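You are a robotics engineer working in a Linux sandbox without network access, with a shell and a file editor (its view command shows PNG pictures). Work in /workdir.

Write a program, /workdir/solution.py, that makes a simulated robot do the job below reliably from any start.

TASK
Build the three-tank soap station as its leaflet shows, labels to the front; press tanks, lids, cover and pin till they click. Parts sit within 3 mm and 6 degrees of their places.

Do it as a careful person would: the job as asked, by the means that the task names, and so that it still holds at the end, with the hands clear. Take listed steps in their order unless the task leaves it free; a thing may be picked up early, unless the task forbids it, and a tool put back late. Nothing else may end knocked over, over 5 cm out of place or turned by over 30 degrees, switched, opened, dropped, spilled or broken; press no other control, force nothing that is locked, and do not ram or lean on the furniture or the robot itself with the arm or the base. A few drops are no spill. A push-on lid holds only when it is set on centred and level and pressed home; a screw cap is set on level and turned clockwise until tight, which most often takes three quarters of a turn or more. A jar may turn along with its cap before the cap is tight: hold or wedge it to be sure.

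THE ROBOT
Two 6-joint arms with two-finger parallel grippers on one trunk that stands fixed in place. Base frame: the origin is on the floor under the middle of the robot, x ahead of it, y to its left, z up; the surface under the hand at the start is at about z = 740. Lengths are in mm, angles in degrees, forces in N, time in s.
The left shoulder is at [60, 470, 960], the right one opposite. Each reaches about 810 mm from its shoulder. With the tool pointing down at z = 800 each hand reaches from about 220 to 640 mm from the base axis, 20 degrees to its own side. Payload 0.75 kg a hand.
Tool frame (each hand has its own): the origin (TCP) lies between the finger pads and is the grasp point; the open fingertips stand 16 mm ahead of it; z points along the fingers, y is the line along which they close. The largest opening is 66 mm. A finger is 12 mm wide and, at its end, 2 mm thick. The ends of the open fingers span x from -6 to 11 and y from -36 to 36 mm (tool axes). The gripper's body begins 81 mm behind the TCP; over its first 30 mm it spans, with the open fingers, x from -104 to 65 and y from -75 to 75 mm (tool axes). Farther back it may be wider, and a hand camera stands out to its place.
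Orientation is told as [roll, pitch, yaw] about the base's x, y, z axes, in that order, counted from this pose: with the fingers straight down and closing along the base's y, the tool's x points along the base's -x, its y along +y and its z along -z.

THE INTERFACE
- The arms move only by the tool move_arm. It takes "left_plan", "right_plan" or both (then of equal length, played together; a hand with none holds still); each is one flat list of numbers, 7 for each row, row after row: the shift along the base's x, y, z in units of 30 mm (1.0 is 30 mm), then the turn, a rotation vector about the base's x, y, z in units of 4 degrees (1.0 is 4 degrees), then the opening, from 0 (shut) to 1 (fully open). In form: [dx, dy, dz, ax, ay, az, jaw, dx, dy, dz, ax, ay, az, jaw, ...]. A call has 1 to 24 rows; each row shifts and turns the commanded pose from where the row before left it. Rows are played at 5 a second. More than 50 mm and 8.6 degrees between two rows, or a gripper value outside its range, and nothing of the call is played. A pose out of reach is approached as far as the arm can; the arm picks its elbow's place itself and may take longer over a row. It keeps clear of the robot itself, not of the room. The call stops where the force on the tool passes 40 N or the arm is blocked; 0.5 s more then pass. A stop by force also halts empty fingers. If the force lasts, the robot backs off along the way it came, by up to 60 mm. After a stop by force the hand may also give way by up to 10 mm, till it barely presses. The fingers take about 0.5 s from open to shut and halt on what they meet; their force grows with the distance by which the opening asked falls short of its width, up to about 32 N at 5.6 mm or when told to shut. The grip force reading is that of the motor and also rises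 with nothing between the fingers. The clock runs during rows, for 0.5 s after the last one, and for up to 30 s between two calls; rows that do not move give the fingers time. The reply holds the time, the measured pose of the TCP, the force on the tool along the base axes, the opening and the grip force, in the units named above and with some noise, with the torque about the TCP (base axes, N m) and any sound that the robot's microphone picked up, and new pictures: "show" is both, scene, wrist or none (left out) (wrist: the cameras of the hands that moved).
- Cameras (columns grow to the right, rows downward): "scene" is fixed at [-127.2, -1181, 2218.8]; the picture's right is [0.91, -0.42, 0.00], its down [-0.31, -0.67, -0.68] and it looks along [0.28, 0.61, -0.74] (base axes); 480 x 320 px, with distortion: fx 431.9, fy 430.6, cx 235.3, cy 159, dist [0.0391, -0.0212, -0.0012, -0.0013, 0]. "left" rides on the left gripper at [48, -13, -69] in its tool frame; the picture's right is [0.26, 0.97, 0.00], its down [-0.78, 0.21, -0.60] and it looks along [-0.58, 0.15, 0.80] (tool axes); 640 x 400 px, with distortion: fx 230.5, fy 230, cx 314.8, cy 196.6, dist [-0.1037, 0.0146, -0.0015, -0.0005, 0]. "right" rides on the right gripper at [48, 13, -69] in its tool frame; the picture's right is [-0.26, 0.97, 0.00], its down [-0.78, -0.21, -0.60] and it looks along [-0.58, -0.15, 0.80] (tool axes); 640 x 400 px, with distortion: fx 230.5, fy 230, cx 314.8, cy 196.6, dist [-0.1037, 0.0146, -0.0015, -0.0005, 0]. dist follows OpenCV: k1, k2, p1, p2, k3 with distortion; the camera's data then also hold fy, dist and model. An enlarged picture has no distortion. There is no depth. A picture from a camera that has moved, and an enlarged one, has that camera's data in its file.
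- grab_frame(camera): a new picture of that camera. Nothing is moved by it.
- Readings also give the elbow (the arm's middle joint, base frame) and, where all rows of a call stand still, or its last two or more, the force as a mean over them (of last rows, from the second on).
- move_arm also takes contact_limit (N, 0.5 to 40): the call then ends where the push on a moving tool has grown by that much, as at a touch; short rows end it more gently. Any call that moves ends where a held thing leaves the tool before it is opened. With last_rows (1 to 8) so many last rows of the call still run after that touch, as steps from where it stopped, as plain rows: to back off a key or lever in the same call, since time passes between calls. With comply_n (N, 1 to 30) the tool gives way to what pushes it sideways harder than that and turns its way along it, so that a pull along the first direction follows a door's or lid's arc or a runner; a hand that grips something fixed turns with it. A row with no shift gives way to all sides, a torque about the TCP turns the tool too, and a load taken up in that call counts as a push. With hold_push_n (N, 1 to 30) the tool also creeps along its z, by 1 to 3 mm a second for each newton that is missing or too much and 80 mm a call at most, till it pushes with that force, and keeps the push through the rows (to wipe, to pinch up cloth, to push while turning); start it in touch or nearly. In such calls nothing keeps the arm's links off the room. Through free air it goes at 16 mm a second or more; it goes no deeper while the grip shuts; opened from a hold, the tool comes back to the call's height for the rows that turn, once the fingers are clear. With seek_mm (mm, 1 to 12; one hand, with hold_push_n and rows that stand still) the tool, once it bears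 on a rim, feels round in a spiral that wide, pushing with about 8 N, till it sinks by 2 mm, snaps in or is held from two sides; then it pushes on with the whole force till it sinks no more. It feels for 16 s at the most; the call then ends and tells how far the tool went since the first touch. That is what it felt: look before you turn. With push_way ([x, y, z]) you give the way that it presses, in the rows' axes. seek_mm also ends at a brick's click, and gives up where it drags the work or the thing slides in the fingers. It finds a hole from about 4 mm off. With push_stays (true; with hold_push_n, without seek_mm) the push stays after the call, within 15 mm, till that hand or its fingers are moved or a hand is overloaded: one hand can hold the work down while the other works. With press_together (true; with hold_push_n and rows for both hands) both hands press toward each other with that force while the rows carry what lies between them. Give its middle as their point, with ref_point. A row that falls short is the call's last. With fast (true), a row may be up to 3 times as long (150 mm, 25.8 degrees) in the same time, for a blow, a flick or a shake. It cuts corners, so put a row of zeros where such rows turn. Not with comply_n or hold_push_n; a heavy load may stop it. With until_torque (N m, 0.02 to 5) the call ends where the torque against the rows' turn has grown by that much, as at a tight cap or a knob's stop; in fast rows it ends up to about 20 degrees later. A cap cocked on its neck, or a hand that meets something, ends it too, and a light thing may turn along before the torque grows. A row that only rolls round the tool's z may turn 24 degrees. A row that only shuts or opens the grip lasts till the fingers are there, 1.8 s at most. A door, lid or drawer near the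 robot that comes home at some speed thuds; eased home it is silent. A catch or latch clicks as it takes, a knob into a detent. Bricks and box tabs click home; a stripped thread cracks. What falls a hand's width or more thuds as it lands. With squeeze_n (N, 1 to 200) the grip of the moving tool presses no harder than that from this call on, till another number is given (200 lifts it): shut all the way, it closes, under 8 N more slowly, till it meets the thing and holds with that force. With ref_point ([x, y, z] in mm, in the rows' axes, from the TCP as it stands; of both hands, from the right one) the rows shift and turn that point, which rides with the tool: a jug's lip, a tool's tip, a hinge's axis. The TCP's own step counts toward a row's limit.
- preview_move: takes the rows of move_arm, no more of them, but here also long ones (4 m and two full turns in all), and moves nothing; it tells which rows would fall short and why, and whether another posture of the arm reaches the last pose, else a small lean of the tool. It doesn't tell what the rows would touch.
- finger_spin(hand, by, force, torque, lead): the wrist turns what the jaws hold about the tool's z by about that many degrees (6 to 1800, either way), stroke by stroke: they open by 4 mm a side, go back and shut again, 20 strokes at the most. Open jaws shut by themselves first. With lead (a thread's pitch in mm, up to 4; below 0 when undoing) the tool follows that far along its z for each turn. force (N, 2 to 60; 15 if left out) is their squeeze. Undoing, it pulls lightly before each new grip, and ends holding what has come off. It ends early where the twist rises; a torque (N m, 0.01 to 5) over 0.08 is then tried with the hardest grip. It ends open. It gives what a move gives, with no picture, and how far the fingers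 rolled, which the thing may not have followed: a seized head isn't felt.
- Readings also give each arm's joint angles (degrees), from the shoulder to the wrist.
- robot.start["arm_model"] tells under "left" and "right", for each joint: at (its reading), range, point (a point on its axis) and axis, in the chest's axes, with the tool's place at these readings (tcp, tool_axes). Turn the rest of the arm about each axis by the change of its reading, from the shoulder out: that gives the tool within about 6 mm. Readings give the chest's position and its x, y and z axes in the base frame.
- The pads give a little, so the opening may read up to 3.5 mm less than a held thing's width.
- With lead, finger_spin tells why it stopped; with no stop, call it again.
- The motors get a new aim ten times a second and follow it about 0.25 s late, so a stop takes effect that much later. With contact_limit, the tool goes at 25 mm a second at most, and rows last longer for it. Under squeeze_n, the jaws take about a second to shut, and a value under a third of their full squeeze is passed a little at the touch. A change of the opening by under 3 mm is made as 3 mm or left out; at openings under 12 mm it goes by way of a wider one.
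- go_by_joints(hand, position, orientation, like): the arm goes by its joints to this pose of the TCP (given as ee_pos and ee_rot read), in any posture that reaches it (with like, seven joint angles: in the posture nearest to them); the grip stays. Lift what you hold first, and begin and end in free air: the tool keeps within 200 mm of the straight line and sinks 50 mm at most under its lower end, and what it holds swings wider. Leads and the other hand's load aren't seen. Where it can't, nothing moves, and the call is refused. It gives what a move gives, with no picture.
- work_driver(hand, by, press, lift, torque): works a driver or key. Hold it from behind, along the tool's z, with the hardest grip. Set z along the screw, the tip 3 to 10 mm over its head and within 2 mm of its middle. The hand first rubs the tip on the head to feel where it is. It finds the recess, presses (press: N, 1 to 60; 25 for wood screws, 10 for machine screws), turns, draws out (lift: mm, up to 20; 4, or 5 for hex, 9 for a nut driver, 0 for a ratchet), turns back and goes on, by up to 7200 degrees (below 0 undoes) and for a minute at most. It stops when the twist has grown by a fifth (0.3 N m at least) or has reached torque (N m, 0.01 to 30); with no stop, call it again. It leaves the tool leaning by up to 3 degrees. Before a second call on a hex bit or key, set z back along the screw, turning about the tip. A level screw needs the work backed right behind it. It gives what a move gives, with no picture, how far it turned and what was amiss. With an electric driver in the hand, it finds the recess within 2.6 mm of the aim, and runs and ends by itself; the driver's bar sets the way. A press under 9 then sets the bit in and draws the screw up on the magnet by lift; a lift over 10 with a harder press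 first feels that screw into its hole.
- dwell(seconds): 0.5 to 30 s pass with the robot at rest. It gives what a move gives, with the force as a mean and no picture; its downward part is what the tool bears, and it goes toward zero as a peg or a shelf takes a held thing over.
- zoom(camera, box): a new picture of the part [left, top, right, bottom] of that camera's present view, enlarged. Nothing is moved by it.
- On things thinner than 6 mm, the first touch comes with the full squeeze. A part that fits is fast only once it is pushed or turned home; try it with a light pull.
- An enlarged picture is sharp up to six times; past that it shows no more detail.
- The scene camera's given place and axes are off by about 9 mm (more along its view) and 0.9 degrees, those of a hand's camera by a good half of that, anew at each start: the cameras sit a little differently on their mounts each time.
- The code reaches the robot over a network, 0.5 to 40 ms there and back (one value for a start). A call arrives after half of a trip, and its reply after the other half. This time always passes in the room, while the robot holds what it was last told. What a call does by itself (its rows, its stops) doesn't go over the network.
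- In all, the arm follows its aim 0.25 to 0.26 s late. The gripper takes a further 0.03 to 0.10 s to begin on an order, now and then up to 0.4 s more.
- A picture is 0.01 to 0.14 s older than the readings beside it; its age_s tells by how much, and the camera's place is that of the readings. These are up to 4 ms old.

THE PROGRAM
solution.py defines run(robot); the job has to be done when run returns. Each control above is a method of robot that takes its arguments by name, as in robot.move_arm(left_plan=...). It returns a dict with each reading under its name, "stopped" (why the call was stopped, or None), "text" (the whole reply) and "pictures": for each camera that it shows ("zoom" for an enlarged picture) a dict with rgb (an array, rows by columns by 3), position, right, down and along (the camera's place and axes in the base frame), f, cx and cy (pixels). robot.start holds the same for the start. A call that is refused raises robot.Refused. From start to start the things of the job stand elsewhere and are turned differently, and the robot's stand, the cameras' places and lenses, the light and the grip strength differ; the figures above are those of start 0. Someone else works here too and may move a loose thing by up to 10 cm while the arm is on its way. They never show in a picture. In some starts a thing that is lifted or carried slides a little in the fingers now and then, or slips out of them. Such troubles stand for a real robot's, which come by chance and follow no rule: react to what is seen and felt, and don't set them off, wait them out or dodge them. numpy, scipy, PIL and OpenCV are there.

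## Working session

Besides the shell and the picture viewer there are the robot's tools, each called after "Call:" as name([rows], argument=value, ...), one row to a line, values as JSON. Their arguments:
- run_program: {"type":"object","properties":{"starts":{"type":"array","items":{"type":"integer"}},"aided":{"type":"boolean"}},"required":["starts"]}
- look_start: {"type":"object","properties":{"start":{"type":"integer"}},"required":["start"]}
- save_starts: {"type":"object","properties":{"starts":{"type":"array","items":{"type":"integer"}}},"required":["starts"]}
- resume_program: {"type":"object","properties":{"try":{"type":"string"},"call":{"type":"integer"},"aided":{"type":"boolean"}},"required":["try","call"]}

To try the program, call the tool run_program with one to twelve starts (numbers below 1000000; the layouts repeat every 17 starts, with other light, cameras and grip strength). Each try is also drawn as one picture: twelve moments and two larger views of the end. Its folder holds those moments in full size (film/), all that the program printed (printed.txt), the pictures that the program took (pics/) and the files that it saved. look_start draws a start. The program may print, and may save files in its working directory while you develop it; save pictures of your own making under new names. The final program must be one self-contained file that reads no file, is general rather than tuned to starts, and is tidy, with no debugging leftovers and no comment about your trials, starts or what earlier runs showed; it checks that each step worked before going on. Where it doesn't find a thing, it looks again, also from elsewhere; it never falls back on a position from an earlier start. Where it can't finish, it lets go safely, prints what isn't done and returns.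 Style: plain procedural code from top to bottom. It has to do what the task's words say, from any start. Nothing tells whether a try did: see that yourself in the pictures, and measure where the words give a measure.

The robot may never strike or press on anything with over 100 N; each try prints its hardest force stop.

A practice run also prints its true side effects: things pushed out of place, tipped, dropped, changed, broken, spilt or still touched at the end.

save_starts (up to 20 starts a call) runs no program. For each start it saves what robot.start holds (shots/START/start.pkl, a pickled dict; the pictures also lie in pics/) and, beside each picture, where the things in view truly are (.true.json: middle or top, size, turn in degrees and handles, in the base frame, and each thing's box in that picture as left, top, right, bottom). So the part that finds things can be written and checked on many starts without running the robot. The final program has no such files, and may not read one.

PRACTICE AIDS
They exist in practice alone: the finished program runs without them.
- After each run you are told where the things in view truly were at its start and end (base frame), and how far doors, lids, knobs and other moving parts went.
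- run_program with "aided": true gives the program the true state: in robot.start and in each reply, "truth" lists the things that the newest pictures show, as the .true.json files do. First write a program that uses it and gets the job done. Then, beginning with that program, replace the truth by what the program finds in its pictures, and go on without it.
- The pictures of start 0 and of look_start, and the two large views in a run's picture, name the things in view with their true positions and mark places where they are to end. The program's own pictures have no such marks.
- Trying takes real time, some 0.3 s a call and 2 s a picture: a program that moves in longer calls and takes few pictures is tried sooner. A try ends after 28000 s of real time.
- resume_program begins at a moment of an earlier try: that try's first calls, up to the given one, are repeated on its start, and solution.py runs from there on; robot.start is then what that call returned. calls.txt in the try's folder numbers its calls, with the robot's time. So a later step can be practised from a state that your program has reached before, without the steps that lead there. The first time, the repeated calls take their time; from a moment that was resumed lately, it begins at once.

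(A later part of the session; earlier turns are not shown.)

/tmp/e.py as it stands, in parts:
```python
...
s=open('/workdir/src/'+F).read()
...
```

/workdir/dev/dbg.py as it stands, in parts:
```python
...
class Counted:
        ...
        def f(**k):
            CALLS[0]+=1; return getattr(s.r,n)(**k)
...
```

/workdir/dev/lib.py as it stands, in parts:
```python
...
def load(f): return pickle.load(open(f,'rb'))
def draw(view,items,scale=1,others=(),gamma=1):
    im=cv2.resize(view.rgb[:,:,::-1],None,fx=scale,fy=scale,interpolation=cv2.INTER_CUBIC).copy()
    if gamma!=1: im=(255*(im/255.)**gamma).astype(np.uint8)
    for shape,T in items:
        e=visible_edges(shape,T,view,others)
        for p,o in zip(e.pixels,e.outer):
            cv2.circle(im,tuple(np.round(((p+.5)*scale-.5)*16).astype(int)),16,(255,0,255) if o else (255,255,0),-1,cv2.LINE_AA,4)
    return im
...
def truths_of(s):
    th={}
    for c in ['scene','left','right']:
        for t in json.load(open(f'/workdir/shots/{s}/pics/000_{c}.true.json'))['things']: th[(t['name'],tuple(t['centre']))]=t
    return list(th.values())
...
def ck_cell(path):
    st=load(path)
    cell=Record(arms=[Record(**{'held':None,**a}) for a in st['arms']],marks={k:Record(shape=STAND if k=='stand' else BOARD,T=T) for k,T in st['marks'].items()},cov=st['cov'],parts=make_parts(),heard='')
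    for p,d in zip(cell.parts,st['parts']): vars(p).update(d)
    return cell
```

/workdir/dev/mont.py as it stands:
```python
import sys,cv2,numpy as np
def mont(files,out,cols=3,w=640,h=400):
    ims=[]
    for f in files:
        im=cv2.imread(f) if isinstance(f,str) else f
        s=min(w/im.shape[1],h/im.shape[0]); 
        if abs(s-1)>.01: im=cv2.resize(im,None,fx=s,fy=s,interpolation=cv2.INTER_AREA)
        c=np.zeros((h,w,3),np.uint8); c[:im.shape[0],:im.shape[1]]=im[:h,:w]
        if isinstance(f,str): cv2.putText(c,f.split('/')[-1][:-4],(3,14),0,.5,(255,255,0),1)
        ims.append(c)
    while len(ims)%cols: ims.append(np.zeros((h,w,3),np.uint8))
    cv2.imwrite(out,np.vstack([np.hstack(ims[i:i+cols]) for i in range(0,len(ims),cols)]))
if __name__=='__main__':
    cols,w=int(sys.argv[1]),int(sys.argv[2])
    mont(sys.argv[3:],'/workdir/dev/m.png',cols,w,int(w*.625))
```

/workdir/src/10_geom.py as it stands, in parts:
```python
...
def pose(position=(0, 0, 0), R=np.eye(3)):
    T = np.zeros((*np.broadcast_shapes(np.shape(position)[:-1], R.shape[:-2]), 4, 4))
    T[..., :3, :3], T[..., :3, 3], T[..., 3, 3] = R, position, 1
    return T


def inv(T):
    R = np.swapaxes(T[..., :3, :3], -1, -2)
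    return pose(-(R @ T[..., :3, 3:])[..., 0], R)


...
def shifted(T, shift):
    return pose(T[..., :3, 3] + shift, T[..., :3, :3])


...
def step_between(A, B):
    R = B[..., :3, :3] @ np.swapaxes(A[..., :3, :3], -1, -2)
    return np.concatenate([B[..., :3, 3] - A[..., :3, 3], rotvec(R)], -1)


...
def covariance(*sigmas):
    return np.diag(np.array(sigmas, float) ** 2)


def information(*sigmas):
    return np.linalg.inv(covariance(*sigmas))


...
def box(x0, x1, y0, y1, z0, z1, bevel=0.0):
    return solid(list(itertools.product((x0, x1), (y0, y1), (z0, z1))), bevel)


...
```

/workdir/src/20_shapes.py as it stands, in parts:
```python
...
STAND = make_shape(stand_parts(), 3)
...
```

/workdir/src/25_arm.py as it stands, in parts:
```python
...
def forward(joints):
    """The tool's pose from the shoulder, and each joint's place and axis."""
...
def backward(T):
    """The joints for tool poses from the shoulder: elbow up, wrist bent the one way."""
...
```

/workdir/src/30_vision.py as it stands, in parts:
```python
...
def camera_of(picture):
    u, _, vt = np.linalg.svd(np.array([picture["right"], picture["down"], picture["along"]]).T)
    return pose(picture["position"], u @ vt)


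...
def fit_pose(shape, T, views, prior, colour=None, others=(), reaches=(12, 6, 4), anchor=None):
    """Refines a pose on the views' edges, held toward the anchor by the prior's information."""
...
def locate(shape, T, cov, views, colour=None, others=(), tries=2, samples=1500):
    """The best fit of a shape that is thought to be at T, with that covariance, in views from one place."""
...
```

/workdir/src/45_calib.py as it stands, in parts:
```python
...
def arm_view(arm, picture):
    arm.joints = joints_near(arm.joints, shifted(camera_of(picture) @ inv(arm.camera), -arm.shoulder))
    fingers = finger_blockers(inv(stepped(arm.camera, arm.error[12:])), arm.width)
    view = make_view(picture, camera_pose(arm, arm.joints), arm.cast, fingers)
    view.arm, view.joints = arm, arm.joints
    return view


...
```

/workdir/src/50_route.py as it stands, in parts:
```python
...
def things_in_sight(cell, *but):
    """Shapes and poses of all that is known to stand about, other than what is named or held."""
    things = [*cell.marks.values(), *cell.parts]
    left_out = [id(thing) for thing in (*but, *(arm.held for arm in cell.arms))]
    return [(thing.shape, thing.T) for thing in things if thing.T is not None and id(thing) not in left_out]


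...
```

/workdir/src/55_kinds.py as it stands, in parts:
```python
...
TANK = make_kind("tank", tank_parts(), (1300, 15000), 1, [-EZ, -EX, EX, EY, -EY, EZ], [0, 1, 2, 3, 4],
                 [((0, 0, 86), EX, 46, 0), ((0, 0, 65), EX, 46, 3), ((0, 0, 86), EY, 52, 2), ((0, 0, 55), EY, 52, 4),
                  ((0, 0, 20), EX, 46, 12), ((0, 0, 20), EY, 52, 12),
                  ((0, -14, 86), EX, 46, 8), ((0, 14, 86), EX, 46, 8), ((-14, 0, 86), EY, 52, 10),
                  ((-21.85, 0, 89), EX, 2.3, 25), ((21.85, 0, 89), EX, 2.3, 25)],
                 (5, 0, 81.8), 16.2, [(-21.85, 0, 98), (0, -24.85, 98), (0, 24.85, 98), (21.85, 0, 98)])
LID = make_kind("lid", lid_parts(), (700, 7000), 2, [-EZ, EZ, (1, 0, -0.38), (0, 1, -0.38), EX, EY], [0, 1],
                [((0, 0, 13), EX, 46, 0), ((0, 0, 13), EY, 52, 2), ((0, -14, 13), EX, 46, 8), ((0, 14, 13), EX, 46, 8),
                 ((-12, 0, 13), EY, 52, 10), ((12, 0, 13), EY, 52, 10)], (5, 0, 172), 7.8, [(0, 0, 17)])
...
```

View /workdir/dev/m.png

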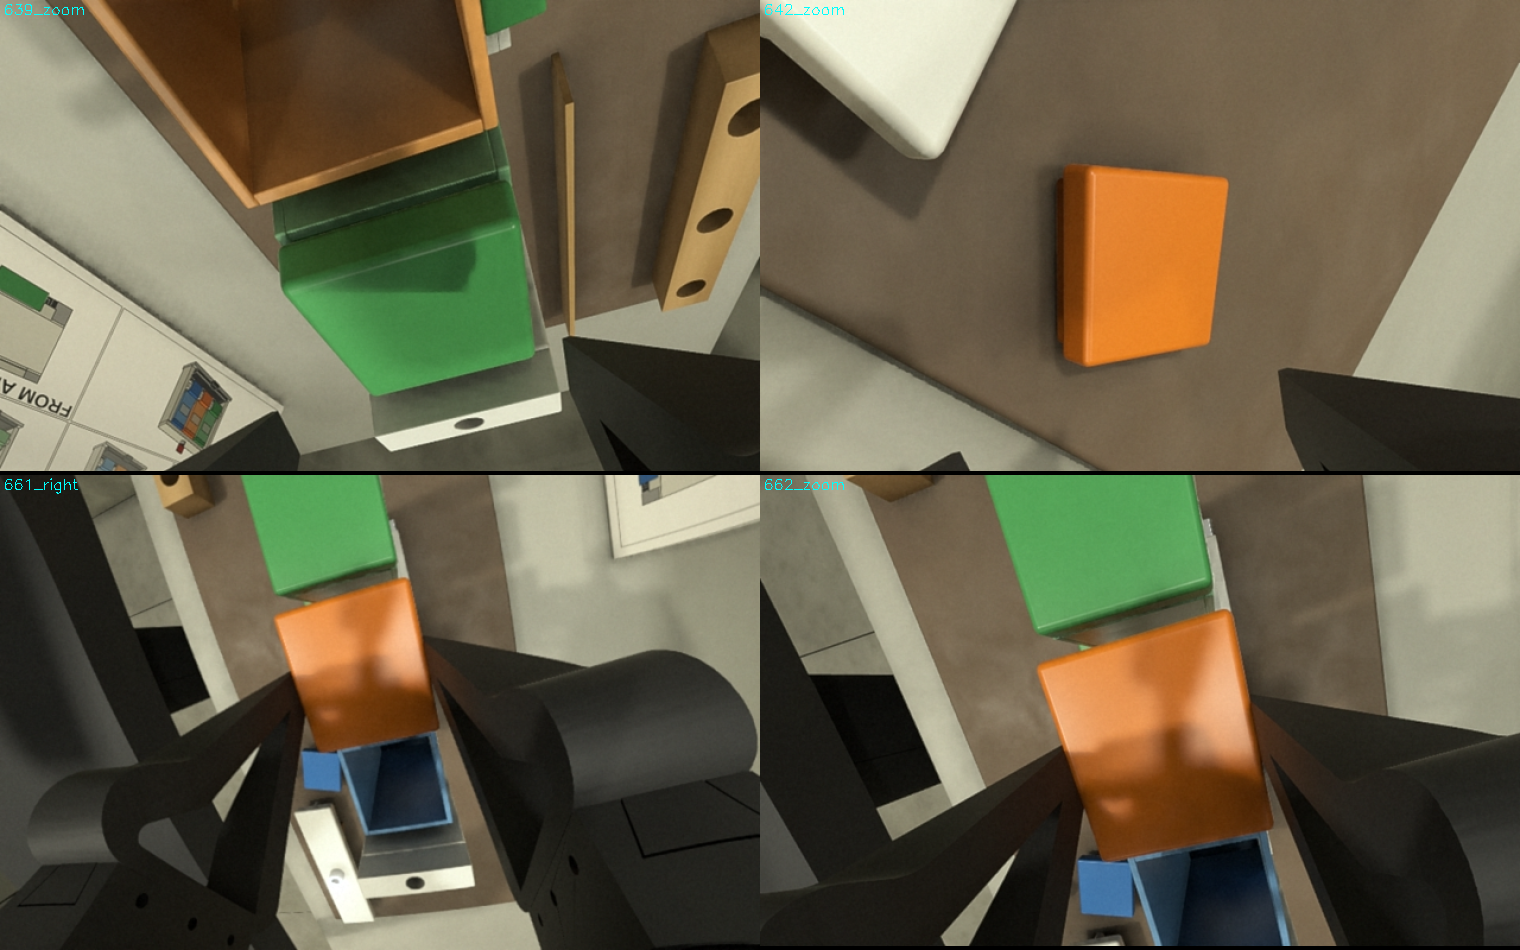

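```bash
cd /workdir && cat runs/016_start0/pics/642_zoom.json; cat >> dev/lib.py <<'E'
def pic_view(cell,f,hand=None,width=None):
    j=json.load(open(f[:-4]+'.json')); j['rgb']=cv2.imread(f)[:,:,::-1].copy()
    best=None
    for a in cell.arms:
        if hand and a.hand!=hand: continue
        T=shifted(camera_of(j)@inv(a.camera),-a.shoulder); a.joints=backward(T)
        if width is not None: a.width=width
        return arm_view(a,j)
E
cat dev/fit_parts2.py | head -50
```

```text
{"position": [299.7, -470.3, 888.8], "right": [0.5199, 0.4259, 0.7405], "down": [0.2217, -0.9043, 0.3646], "along": [0.8249, -0.0254, -0.5646], "f": 514.2, "cx": 328.1, "cy": 454.0, "age_s": 0.098}exec(open('/workdir/dev/lib.py').read())
marks,S,tr,D=unpack('runs/013_start3'); off=marks['stand'][:3,3]-S
def pan(m):
    return [solid([(x,y*s,z) for x,y in((-m.d,m.W),(m.d-m.cx,m.W),(m.d,m.W-m.cy)) for s in(1,-1) for z in(0,m.f)]),box(-m.d,-m.d+m.t,-m.w,m.w,m.f,m.h,.3),box(m.d-m.t,m.d,-m.w,m.w,m.f,m.h,.3),box(-m.d,m.d,-m.w,-m.w+m.t,m.f,m.h,.3),box(-m.d,m.d,m.w-m.t,m.w,m.f,m.h,.3),box(-m.tx,-m.d,-m.tw,m.tw,m.t0,m.th,1)]
def pump(m):
    return [lathe(0,0,(m.rn,0),(m.rn,m.zn)),lathe(0,0,(m.rc,m.zn),(m.rb,m.zc),(m.rb,m.zf)),lathe(0,0,(m.rf,m.zf),(m.rf,m.zg)),lathe(0,0,(m.rs,m.zg),(m.rs,m.zs),(m.rt,m.zt)),lathe(0,0,(m.rs+.1,m.o0),(m.rs+.1,m.o1))]
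def plate(m):
    return [box(m.x0,m.x1,-m.w,m.w,0,m.zb,1.2),box(m.b0,m.b1,-m.w,m.w,m.zb,m.zt,1.2),solid([(x,y*s,z) for y,z,c in((m.tw,m.zb,0),(m.tw,m.tz+m.cz,0),(m.tw-m.cy,m.tz,m.cx)) for s in(1,-1) for x in(m.t0+c,m.t1-c)])]
def pin(m):
    return [lathe(0,0,(m.rt,0),(m.rs,m.zc),(m.rs,m.z1)),lathe(0,0,(m.rc,m.z1),(m.rc,m.z2)),box(-m.t,m.t,-m.w,m.w,m.z2,m.zt,1.2)]
def lid(m):
    return [box(-m.d,m.d,-m.w,m.w,m.zc,m.zt,1.2),box(-m.pd,m.pd,-m.pw,m.pw,0,m.zc,.8)]
def tank(m):
    return [box(-m.d,m.d,-m.w,m.w,0,m.f),box(-m.d,-m.d+m.t,-m.w,m.w,m.f,m.h),box(m.d-m.t,m.d,-m.w,m.w,m.f,m.h),box(-m.d,m.d,-m.w,-m.w+m.t,m.f,m.h),box(-m.d,m.d,m.w-m.t,m.w,m.f,m.h),
      outline(circle(0,0,0,m.r),-EZ),outline([(-m.d,y,z) for y,z in((-m.lw,m.l0),(m.lw,m.l0),(m.lw,m.l1),(-m.lw,m.l1))],-EX)]
def cover(m):
    return [box(-m.d,m.d,-m.w,m.w,m.z0,m.z1,1.5),lathe(0,0,(m.rk,m.z1),(m.rk,m.zk)),outline(circle(0,0,m.zk,m.rh))]+[lathe(0,y,(m.rp-1.2,0),(m.rp,2),(m.rp,m.z0)) for y in(-m.py,m.py)]

def obs(ids,T,shape,colour,sig=(1.,1.,.7,.3,.3,.3),first=(3,3,1,1,1,3)):
    O=[]; Ts=[]
    for i in ids:
        f=locate(shape,T,covariance(*first),D[i][2],colour,[(BOARD,marks['board'])],tries=3); print('lock',i,round(f.score,2),step_between(T,f.T)); Ts.append(f.T)
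    M=stepped(T,np.median(step_between(T,np.array(Ts)),0))
    return [dict(T=t,T0=M,views=[D[i][2][-1]],prior=information(*sig),colour=colour,others=[(BOARD,marks['board'])]) for i,t in zip(ids,Ts)]
def P(c,yaw,z=750,R=np.eye(3)): return pose([c[0]+off[0],c[1]+off[1],z],turn(EZ,yaw+90)@R)
jobs=dict(
 plate=(plate,dict(x0=-10,x1=-1,w=22,zb=28,b0=-10.01,b1=10,zt=36,t0=4.8,t1=9.8,tw=15,tz=13.5,cz=3,cy=2.5,cx=.8),[((14,15,16,17,18),P((542,159),-79),'green'),((19,20,21,22,23),P((483,360),-90,754),'orange')]),
 pin=(pin,dict(rt=2.3,rs=3.8,zc=2,z1=13,rc=7,z2=16,t=3.5,w=13,zt=36),[((29,30,31,32,33),None,'red')]),
 lid=(lid,dict(d=23,w=26,zc=8,zt=17,pd=20.5,pw=23.5),[((43,44,45,46,47),P((534,-271),-40),'green')]))
ims=[]
for n in sys.argv[1:]:
    fn,Q,sets=jobs[n]; sh=make_shape(fn(Record(**Q)),1.5); O=[]
    for ids,T,colour in sets:
        if T is None:
            t=D[ids[0]][1]; best=None
            for yaw in range(4):
              for tl in (t['tilt'],-t['tilt']):
                G=pose(np.array(t['centre'])+off,turn(EZ,t['yaw']+90*yaw)@turn(EY,tl))@pose(-sh.centre); f=locate(sh,G,covariance(2,2,2,3,3,3),D[ids[0]][2],colour,samples=500,tries=1)
                if best is None or f.score>best.score: best=f
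            T=best.T; print(T)
        O+=obs(ids,T,sh,colour,**(dict(sig=(1,1,1,2,2,2),first=(2,2,2,3,3,3)) if n=='pin' else {}))
    print(n); Q,sh=fit_model(fn,Q,[k for k in Q if k not in('b0',)],O,spacing=1.,reaches=(24,18,14,10,8,5,4,3))
    ims+=[draw(o['views'][0],[(sh,o['T'])],gamma=.6) for o in O]
mont(ims,'dev/m.png',4,480,300)
```

```bash
cd /workdir && cat > dev/v7.py <<'E'
exec(open('/workdir/dev/lib.py').read())
R='runs/016_start0/'
cell=ck_cell(R+'ck_0591.pkl'); p=cell.parts[11]
def lid(m):
    return [box(-m.d,m.d,-m.w,m.w,m.zc,m.zt,m.b),box(-m.pd,m.pd,-m.pw,m.pw,0,m.zc,.8)]
V=[pic_view(cell,R+'pics/%s.png'%n,'right',56) for n in ('642_zoom','645_zoom','648_zoom')]
c2=ck_cell(R+'ck_0549.pkl'); 
import glob
fs=[f for f in sorted(glob.glob(R+'pics/*zoom.png')) if 585<int(f.split('/')[-1][:3])<612]; print(fs)
V2=[pic_view(c2,f,'right',56) for f in fs[1:4]]
ims=[draw(v,[(LID.shape,p.T)],gamma=.5) for v in V]+[draw(v,[],gamma=.5) for v in V2]
mont(ims,'dev/m.png',3,640,400)
E
python3 dev/v7.py
```

```text
['runs/016_start0/pics/596_zoom.png', 'runs/016_start0/pics/599_zoom.png', 'runs/016_start0/pics/602_zoom.png', 'runs/016_start0/pics/605_zoom.png']
```

View /workdir/dev/m.png

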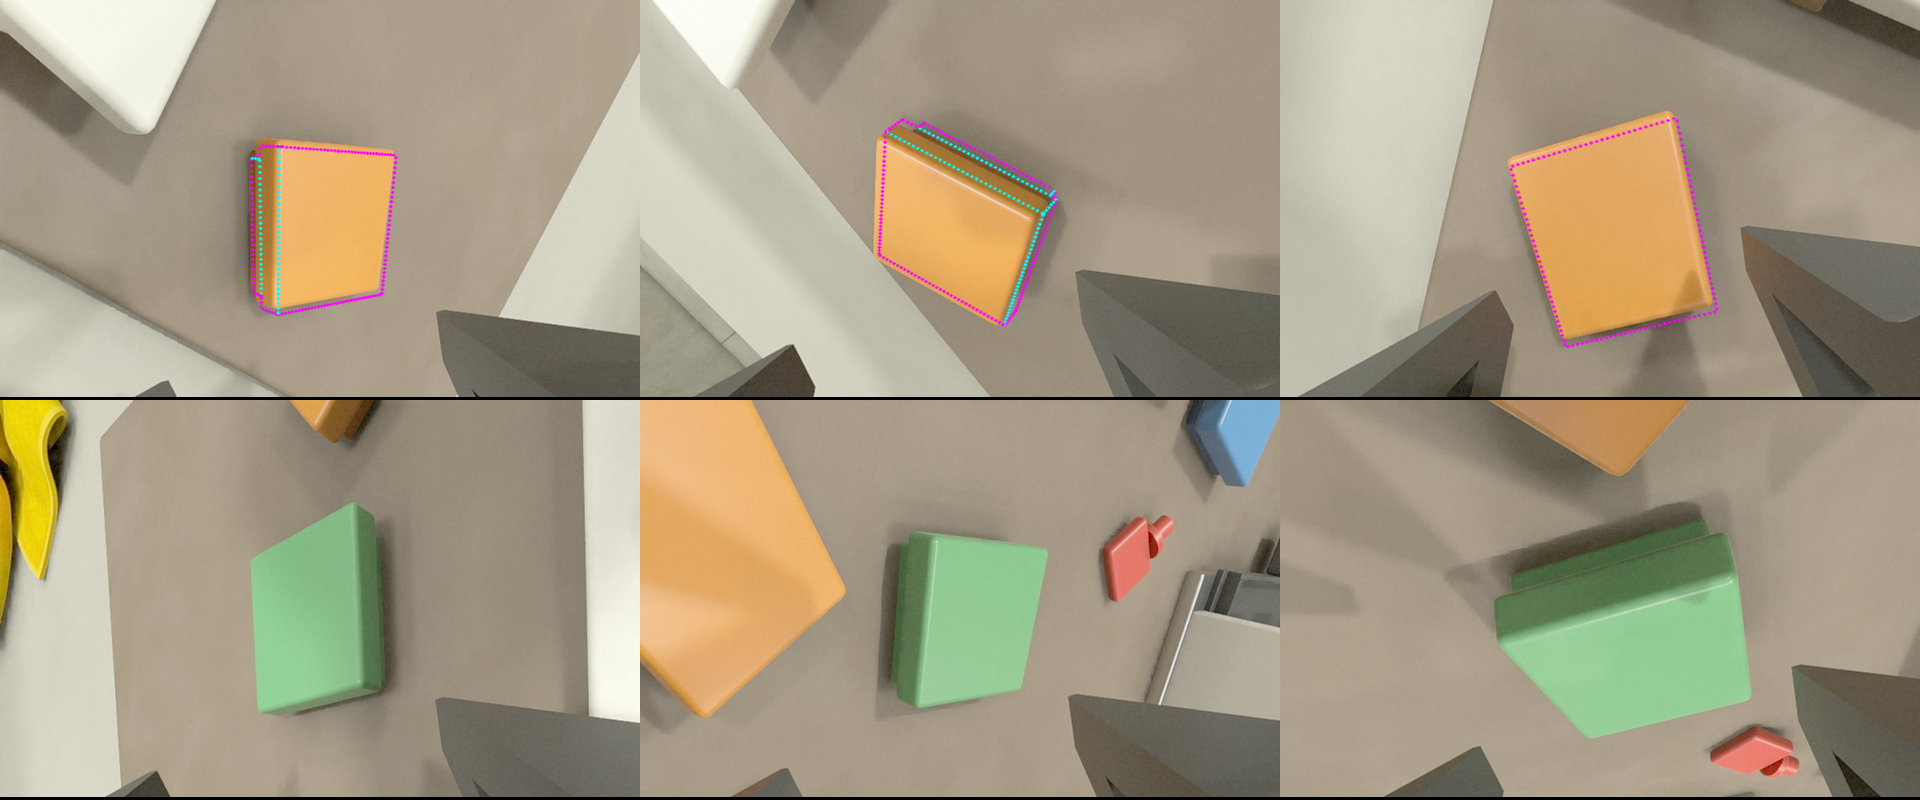

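```bash
cd /workdir && cat > dev/v7.py <<'E'
exec(open('/workdir/dev/lib.py').read())
R='runs/016_start0/'
cell=ck_cell(R+'ck_0591.pkl')
v=pic_view(cell,R+'pics/639_zoom.png','right',53)
S=cell.marks['stand'].T
T=locate(TANK.shape,S@cell.parts[7].seat,covariance(2,2,2,1,1,1),[v],None,things_in_sight(cell,cell.parts[7])).T
print(inv(S)@cell.parts[7].T, inv(S)@cell.parts[10].T)
a=draw(v,[],scale=3,gamma=.5)[250:1000,600:1500]
b=draw(v,[(TANK.shape,cell.parts[7].T),(LID.shape,cell.parts[10].T)],scale=3,gamma=.5)[250:1000,600:1500]
cv2.imwrite('dev/m.png',np.hstack([a,b]))
for t in truths_of(0):
    if 'lid' in t['name'] or 'tank' in t['name'] or 'cover' in t['name'] or 'pin' in t['name']: print(t)
E
python3 dev/v7.py
```

```text
[[ 1.    0.02 -0.    6.02]
 [-0.02  1.   -0.01 62.77]
 [ 0.    0.01  1.   81.13]
 [ 0.    0.    0.    1.  ]] [[ -1.    -0.01   0.     5.67]
 [  0.01  -1.    -0.01  62.59]
 [  0.    -0.01   1.   173.92]
 [  0.     0.     0.     1.  ]]
{'name': 'soap tank', 'centre': [530.0, -469.0, 774.0], 'size': [52.0, 46.0, 98.0], 'yaw': 152.0, 'tilt': 80, 'foot_top_z': [740.0, 807.0], 'box': [156, 205, 201, 249]}
{'name': 'soap lid', 'centre': [425.0, -330.0, 758.0], 'size': [52.0, 46.0, 17.0], 'yaw': -90.0, 'tilt': 0, 'foot_top_z': [750.0, 767.0], 'box': [190, 151, 228, 182]}
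{'name': 'lotion tank', 'centre': [540.0, -240.0, 799.0], 'size': [52.0, 46.0, 98.0], 'yaw': -90.0, 'tilt': 0, 'foot_top_z': [750.0, 848.0], 'box': [259, 190, 301, 253]}
{'name': 'lotion lid', 'centre': [408.0, -415.0, 758.0], 'size': [52.0, 46.0, 17.0], 'yaw': 35.0, 'tilt': 0, 'foot_top_z': [750.0, 767.0], 'box': [145, 152, 183, 188]}
{'name': 'gel tank', 'centre': [540.0, -330.0, 799.0], 'size': [52.0, 46.0, 98.0], 'yaw': -90.0, 'tilt': 0, 'foot_top_z': [750.0, 848.0], 'box': [225, 201, 258, 260]}
{'name': 'gel lid', 'centre': [340.0, -178.0, 758.0], 'size': [52.0, 46.0, 17.0], 'yaw': 74.0, 'tilt': 0, 'foot_top_z': [750.0, 767.0], 'box': [257, 72, 299, 110]}
{'name': 'top cover', 'centre': [315.0, -330.0, 772.0], 'size': [216.0, 50.0, 36.0], 'yaw': -90.0, 'tilt': 0, 'foot_top_z': [754.0, 790.0], 'box': [100, 64, 249, 144]}
{'name': 'lock pin', 'centre': [399.0, -226.0, 756.0], 'size': [26.0, 14.0, 36.0], 'yaw': 41.0, 'tilt': 100, 'foot_top_z': [746.0, 766.0], 'box': [251, 128, 271, 149]}
{'name': 'tank stand', 'centre': [445.0, -50.0, 850.0], 'size': [216.0, 80.0, 200.0], 'yaw': -90.0, 'tilt': 0, 'foot_top_z': [750.0, 950.0], 'box': [307, 93, 514, 265]}
```

View /workdir/dev/m.png

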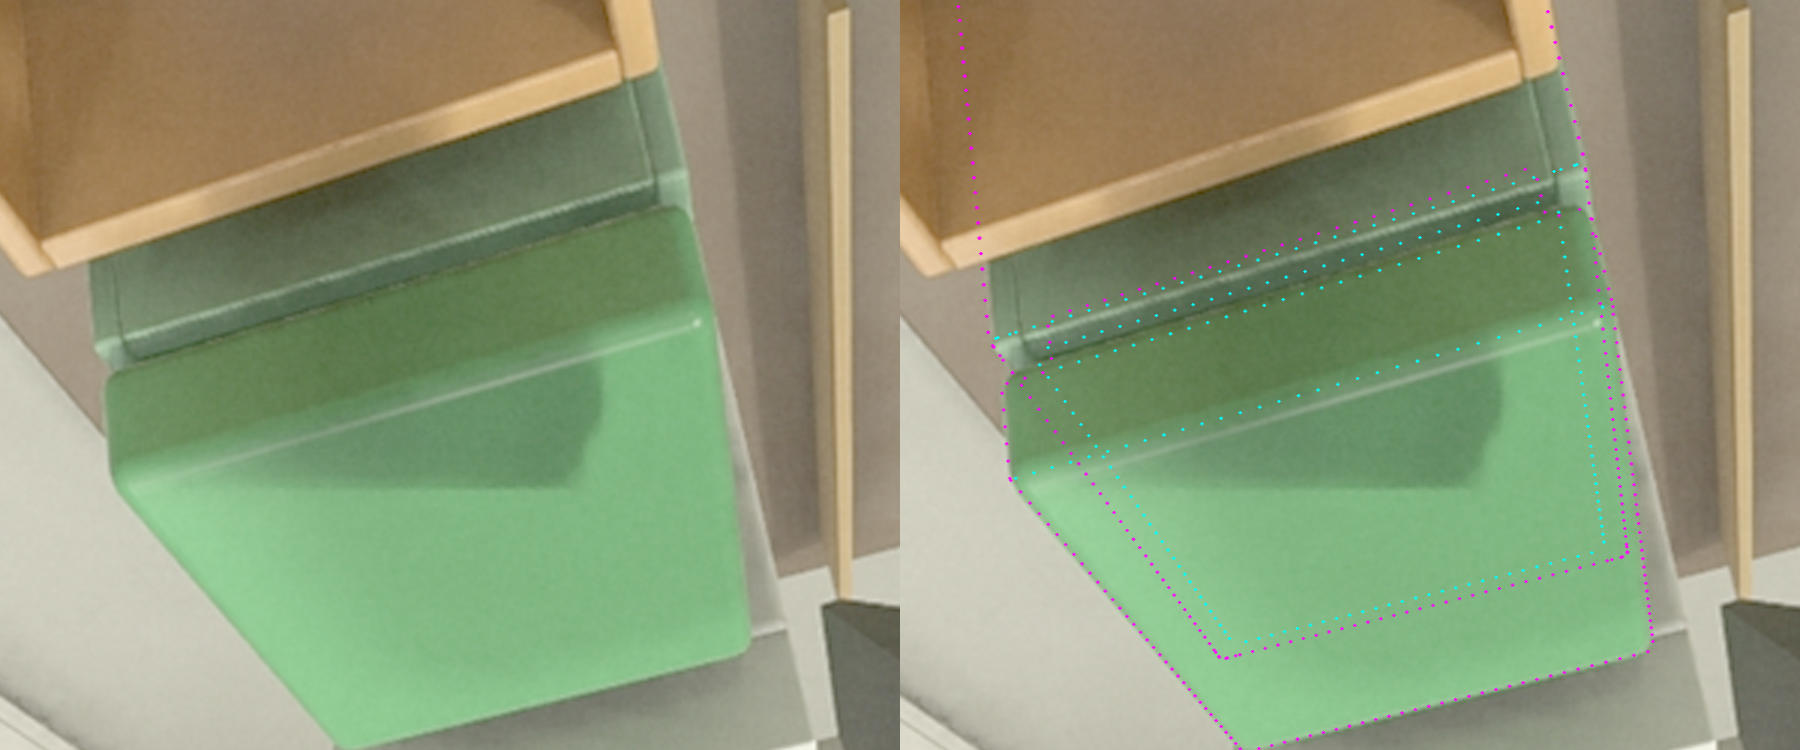

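```bash
cd /workdir && ls runs; for r in runs/00[1-6]*; do echo $r $(ls $r/pics/*.png 2>/dev/null | wc -l); done; ls pics dev/*.png; python3 -c "
import json; j=json.load(open('shots/0/pics/000_scene.true.json')); print(j.keys())"; cat runs/016_start0/printed.txt | tail -5 | cut -c1-600
```

```text
002_start1
003_start1
004_start1
005_start1
006_start2
007_start11
008_start7
009_start1
009_start11
009_start8
010_start1
011_start1
012_start11
012_start3
013_start3
014_start1
014_start3
014_start4
014_start9
015_start0
015_start8
016_start0
runs/002_start1 3
runs/003_start1 5
runs/004_start1 16
runs/005_start1 20
runs/006_start2 43
dev/m.png
dev/m1.png
dev/mos.png
dev/scenes.png

pics:
dict_keys(['time_s', 'things'])
lotion lid the right arm stopped: stopped in row 2 (right hand): the force on the tool passed its limit at 45 N (the readings are from after the stop); the commanded pose is now the measured one
```

```bash
cd /workdir && python3 dev/mont.py 4 400 runs/002_start1/pics/*.png runs/003_start1/pics/*.png runs/004_start1/pics/*zoom.png
```

```text
(no output)
```

View /workdir/dev/m.png

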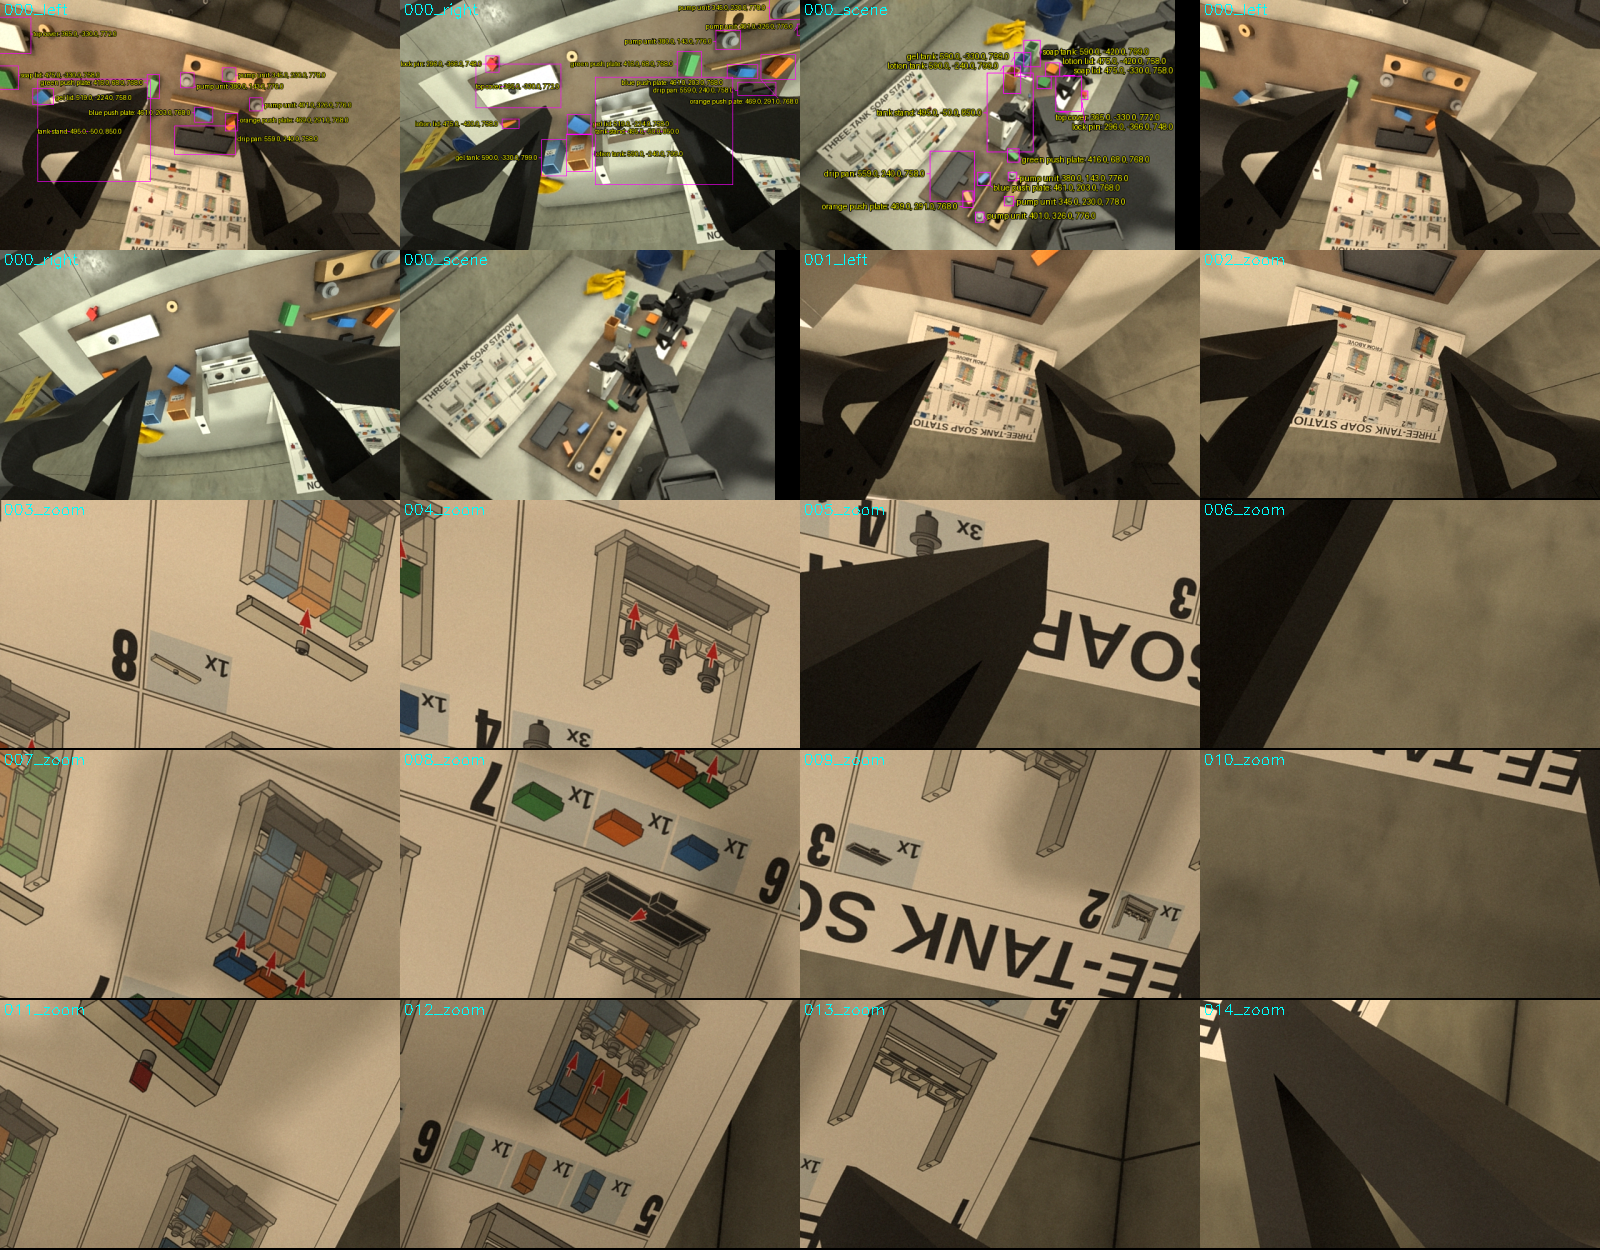

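```bash
cd /workdir && python3 - <<'E'
import cv2,numpy as np
a=cv2.imread('runs/004_start1/pics/003_zoom.png')[20:320,350:640]; b=cv2.imread('runs/004_start1/pics/011_zoom.png')[0:200,100:420]
f=lambda im,s:(255*(cv2.resize(im[::-1,::-1],None,fx=s,fy=s,interpolation=cv2.INTER_CUBIC)/255.)**.6).astype(np.uint8)
a=f(a,2.6); b=f(b,2.6); c=np.zeros((a.shape[0],b.shape[1],3),np.uint8); c[:b.shape[0]]=b
cv2.imwrite('dev/m.png',np.hstack([a,c]))
E
```

```text
(no output)
```

View /workdir/dev/m.png

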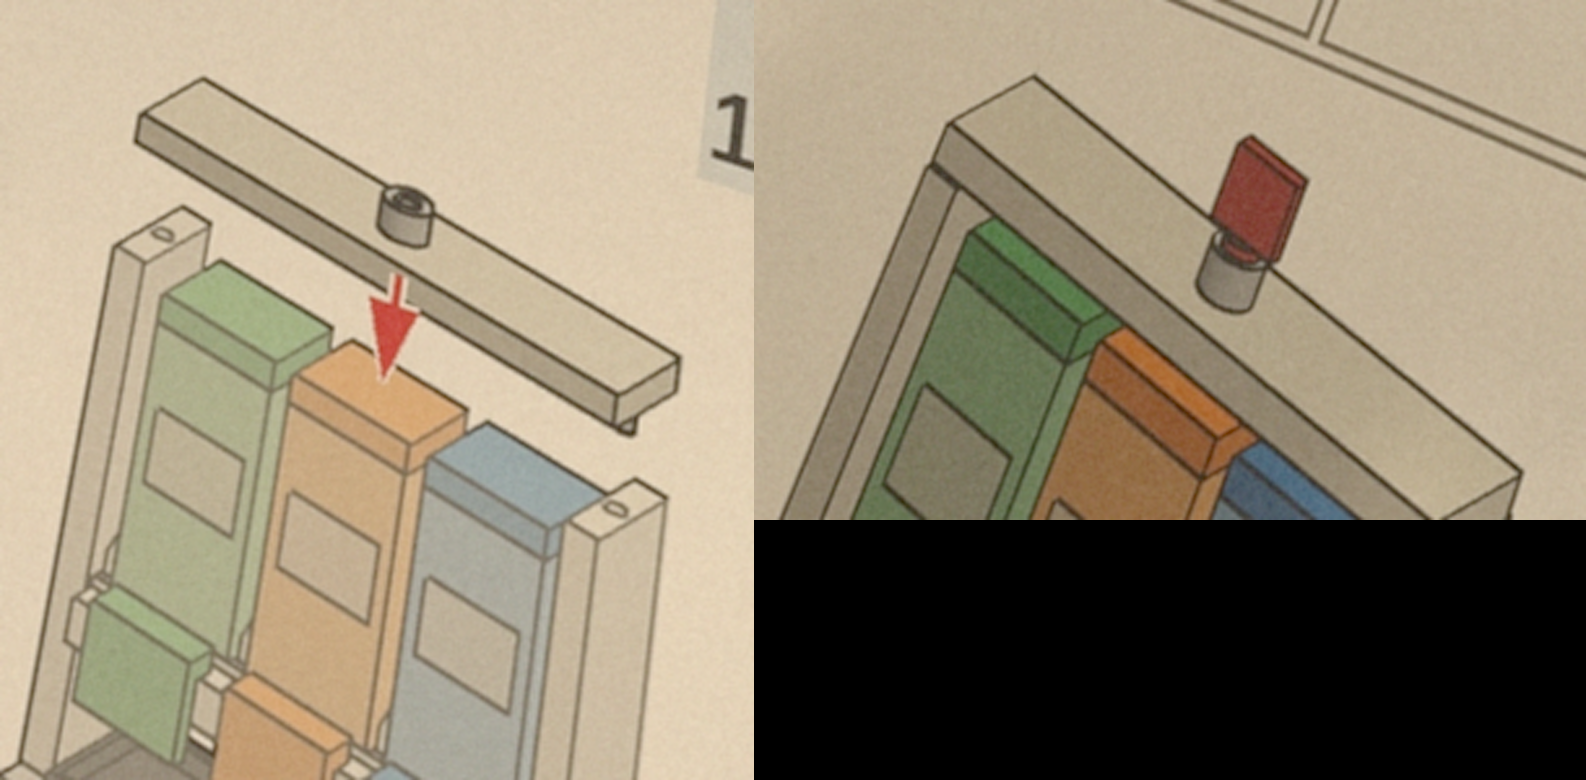

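```bash
cd /workdir && cat >> dev/lib.py <<'E'
def ck_views(ck):
    """the pictures taken from the posture in which a checkpoint was made"""
    cell=ck_cell(ck); out=[]
    for a in cell.arms:
        q=a.joints.copy(); C=pose(a.shoulder)@forward(q)[0]@a.camera
        for f in sorted(glob.glob(os.path.dirname(ck)+'/pics/*.json')):
            j=json.load(open(f))
            if 'position' in j and np.linalg.norm(np.array(j['position'])-C[:3,3])<1.0 and np.abs(a.joints-a.parked).max()>10: out.append(pic_view(cell,f[:-5]+'.png',a.hand))
    return cell,out
E
cat > dev/v7.py <<'E'
exec(open('/workdir/dev/lib.py').read())
ims=[]
for ck in ['0462','0549','0591']:
    cell,V=ck_views('runs/016_start0/ck_%s.pkl'%ck); S=cell.marks['stand']
    oth=things_in_sight(cell,S)
    f=fit_pose(STAND,S.T,V,information(2,2,2,.3,.3,.3),None,oth); print(len(V),f.score,f.count,step_between(S.T,f.T),np.sqrt(np.diag(np.linalg.inv(f.info))))
    ims+=[draw(v,[(STAND,S.T)],scale=1.4,others=oth,gamma=.6) for v in V[-2:]]
mont(ims,'dev/m.png',2,896,560)
E
python3 dev/v7.py
```

```text
2 0.6148838510443779 223 [-0.93 -0.76  0.74 -0.17  0.24 -0.29] [1.85 1.16 0.8  0.47 0.08 1.17]
2 0.4774765194817232 331 [-0.43 -0.07  0.18  0.03  0.19  0.02] [0.23 0.16 0.11 0.05 0.07 0.04]
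2 0.6721733392517957 185 [-0.29  1.18 -0.5   0.56  0.1   0.02] [0.5  0.43 0.22 0.15 0.13 0.43]
```

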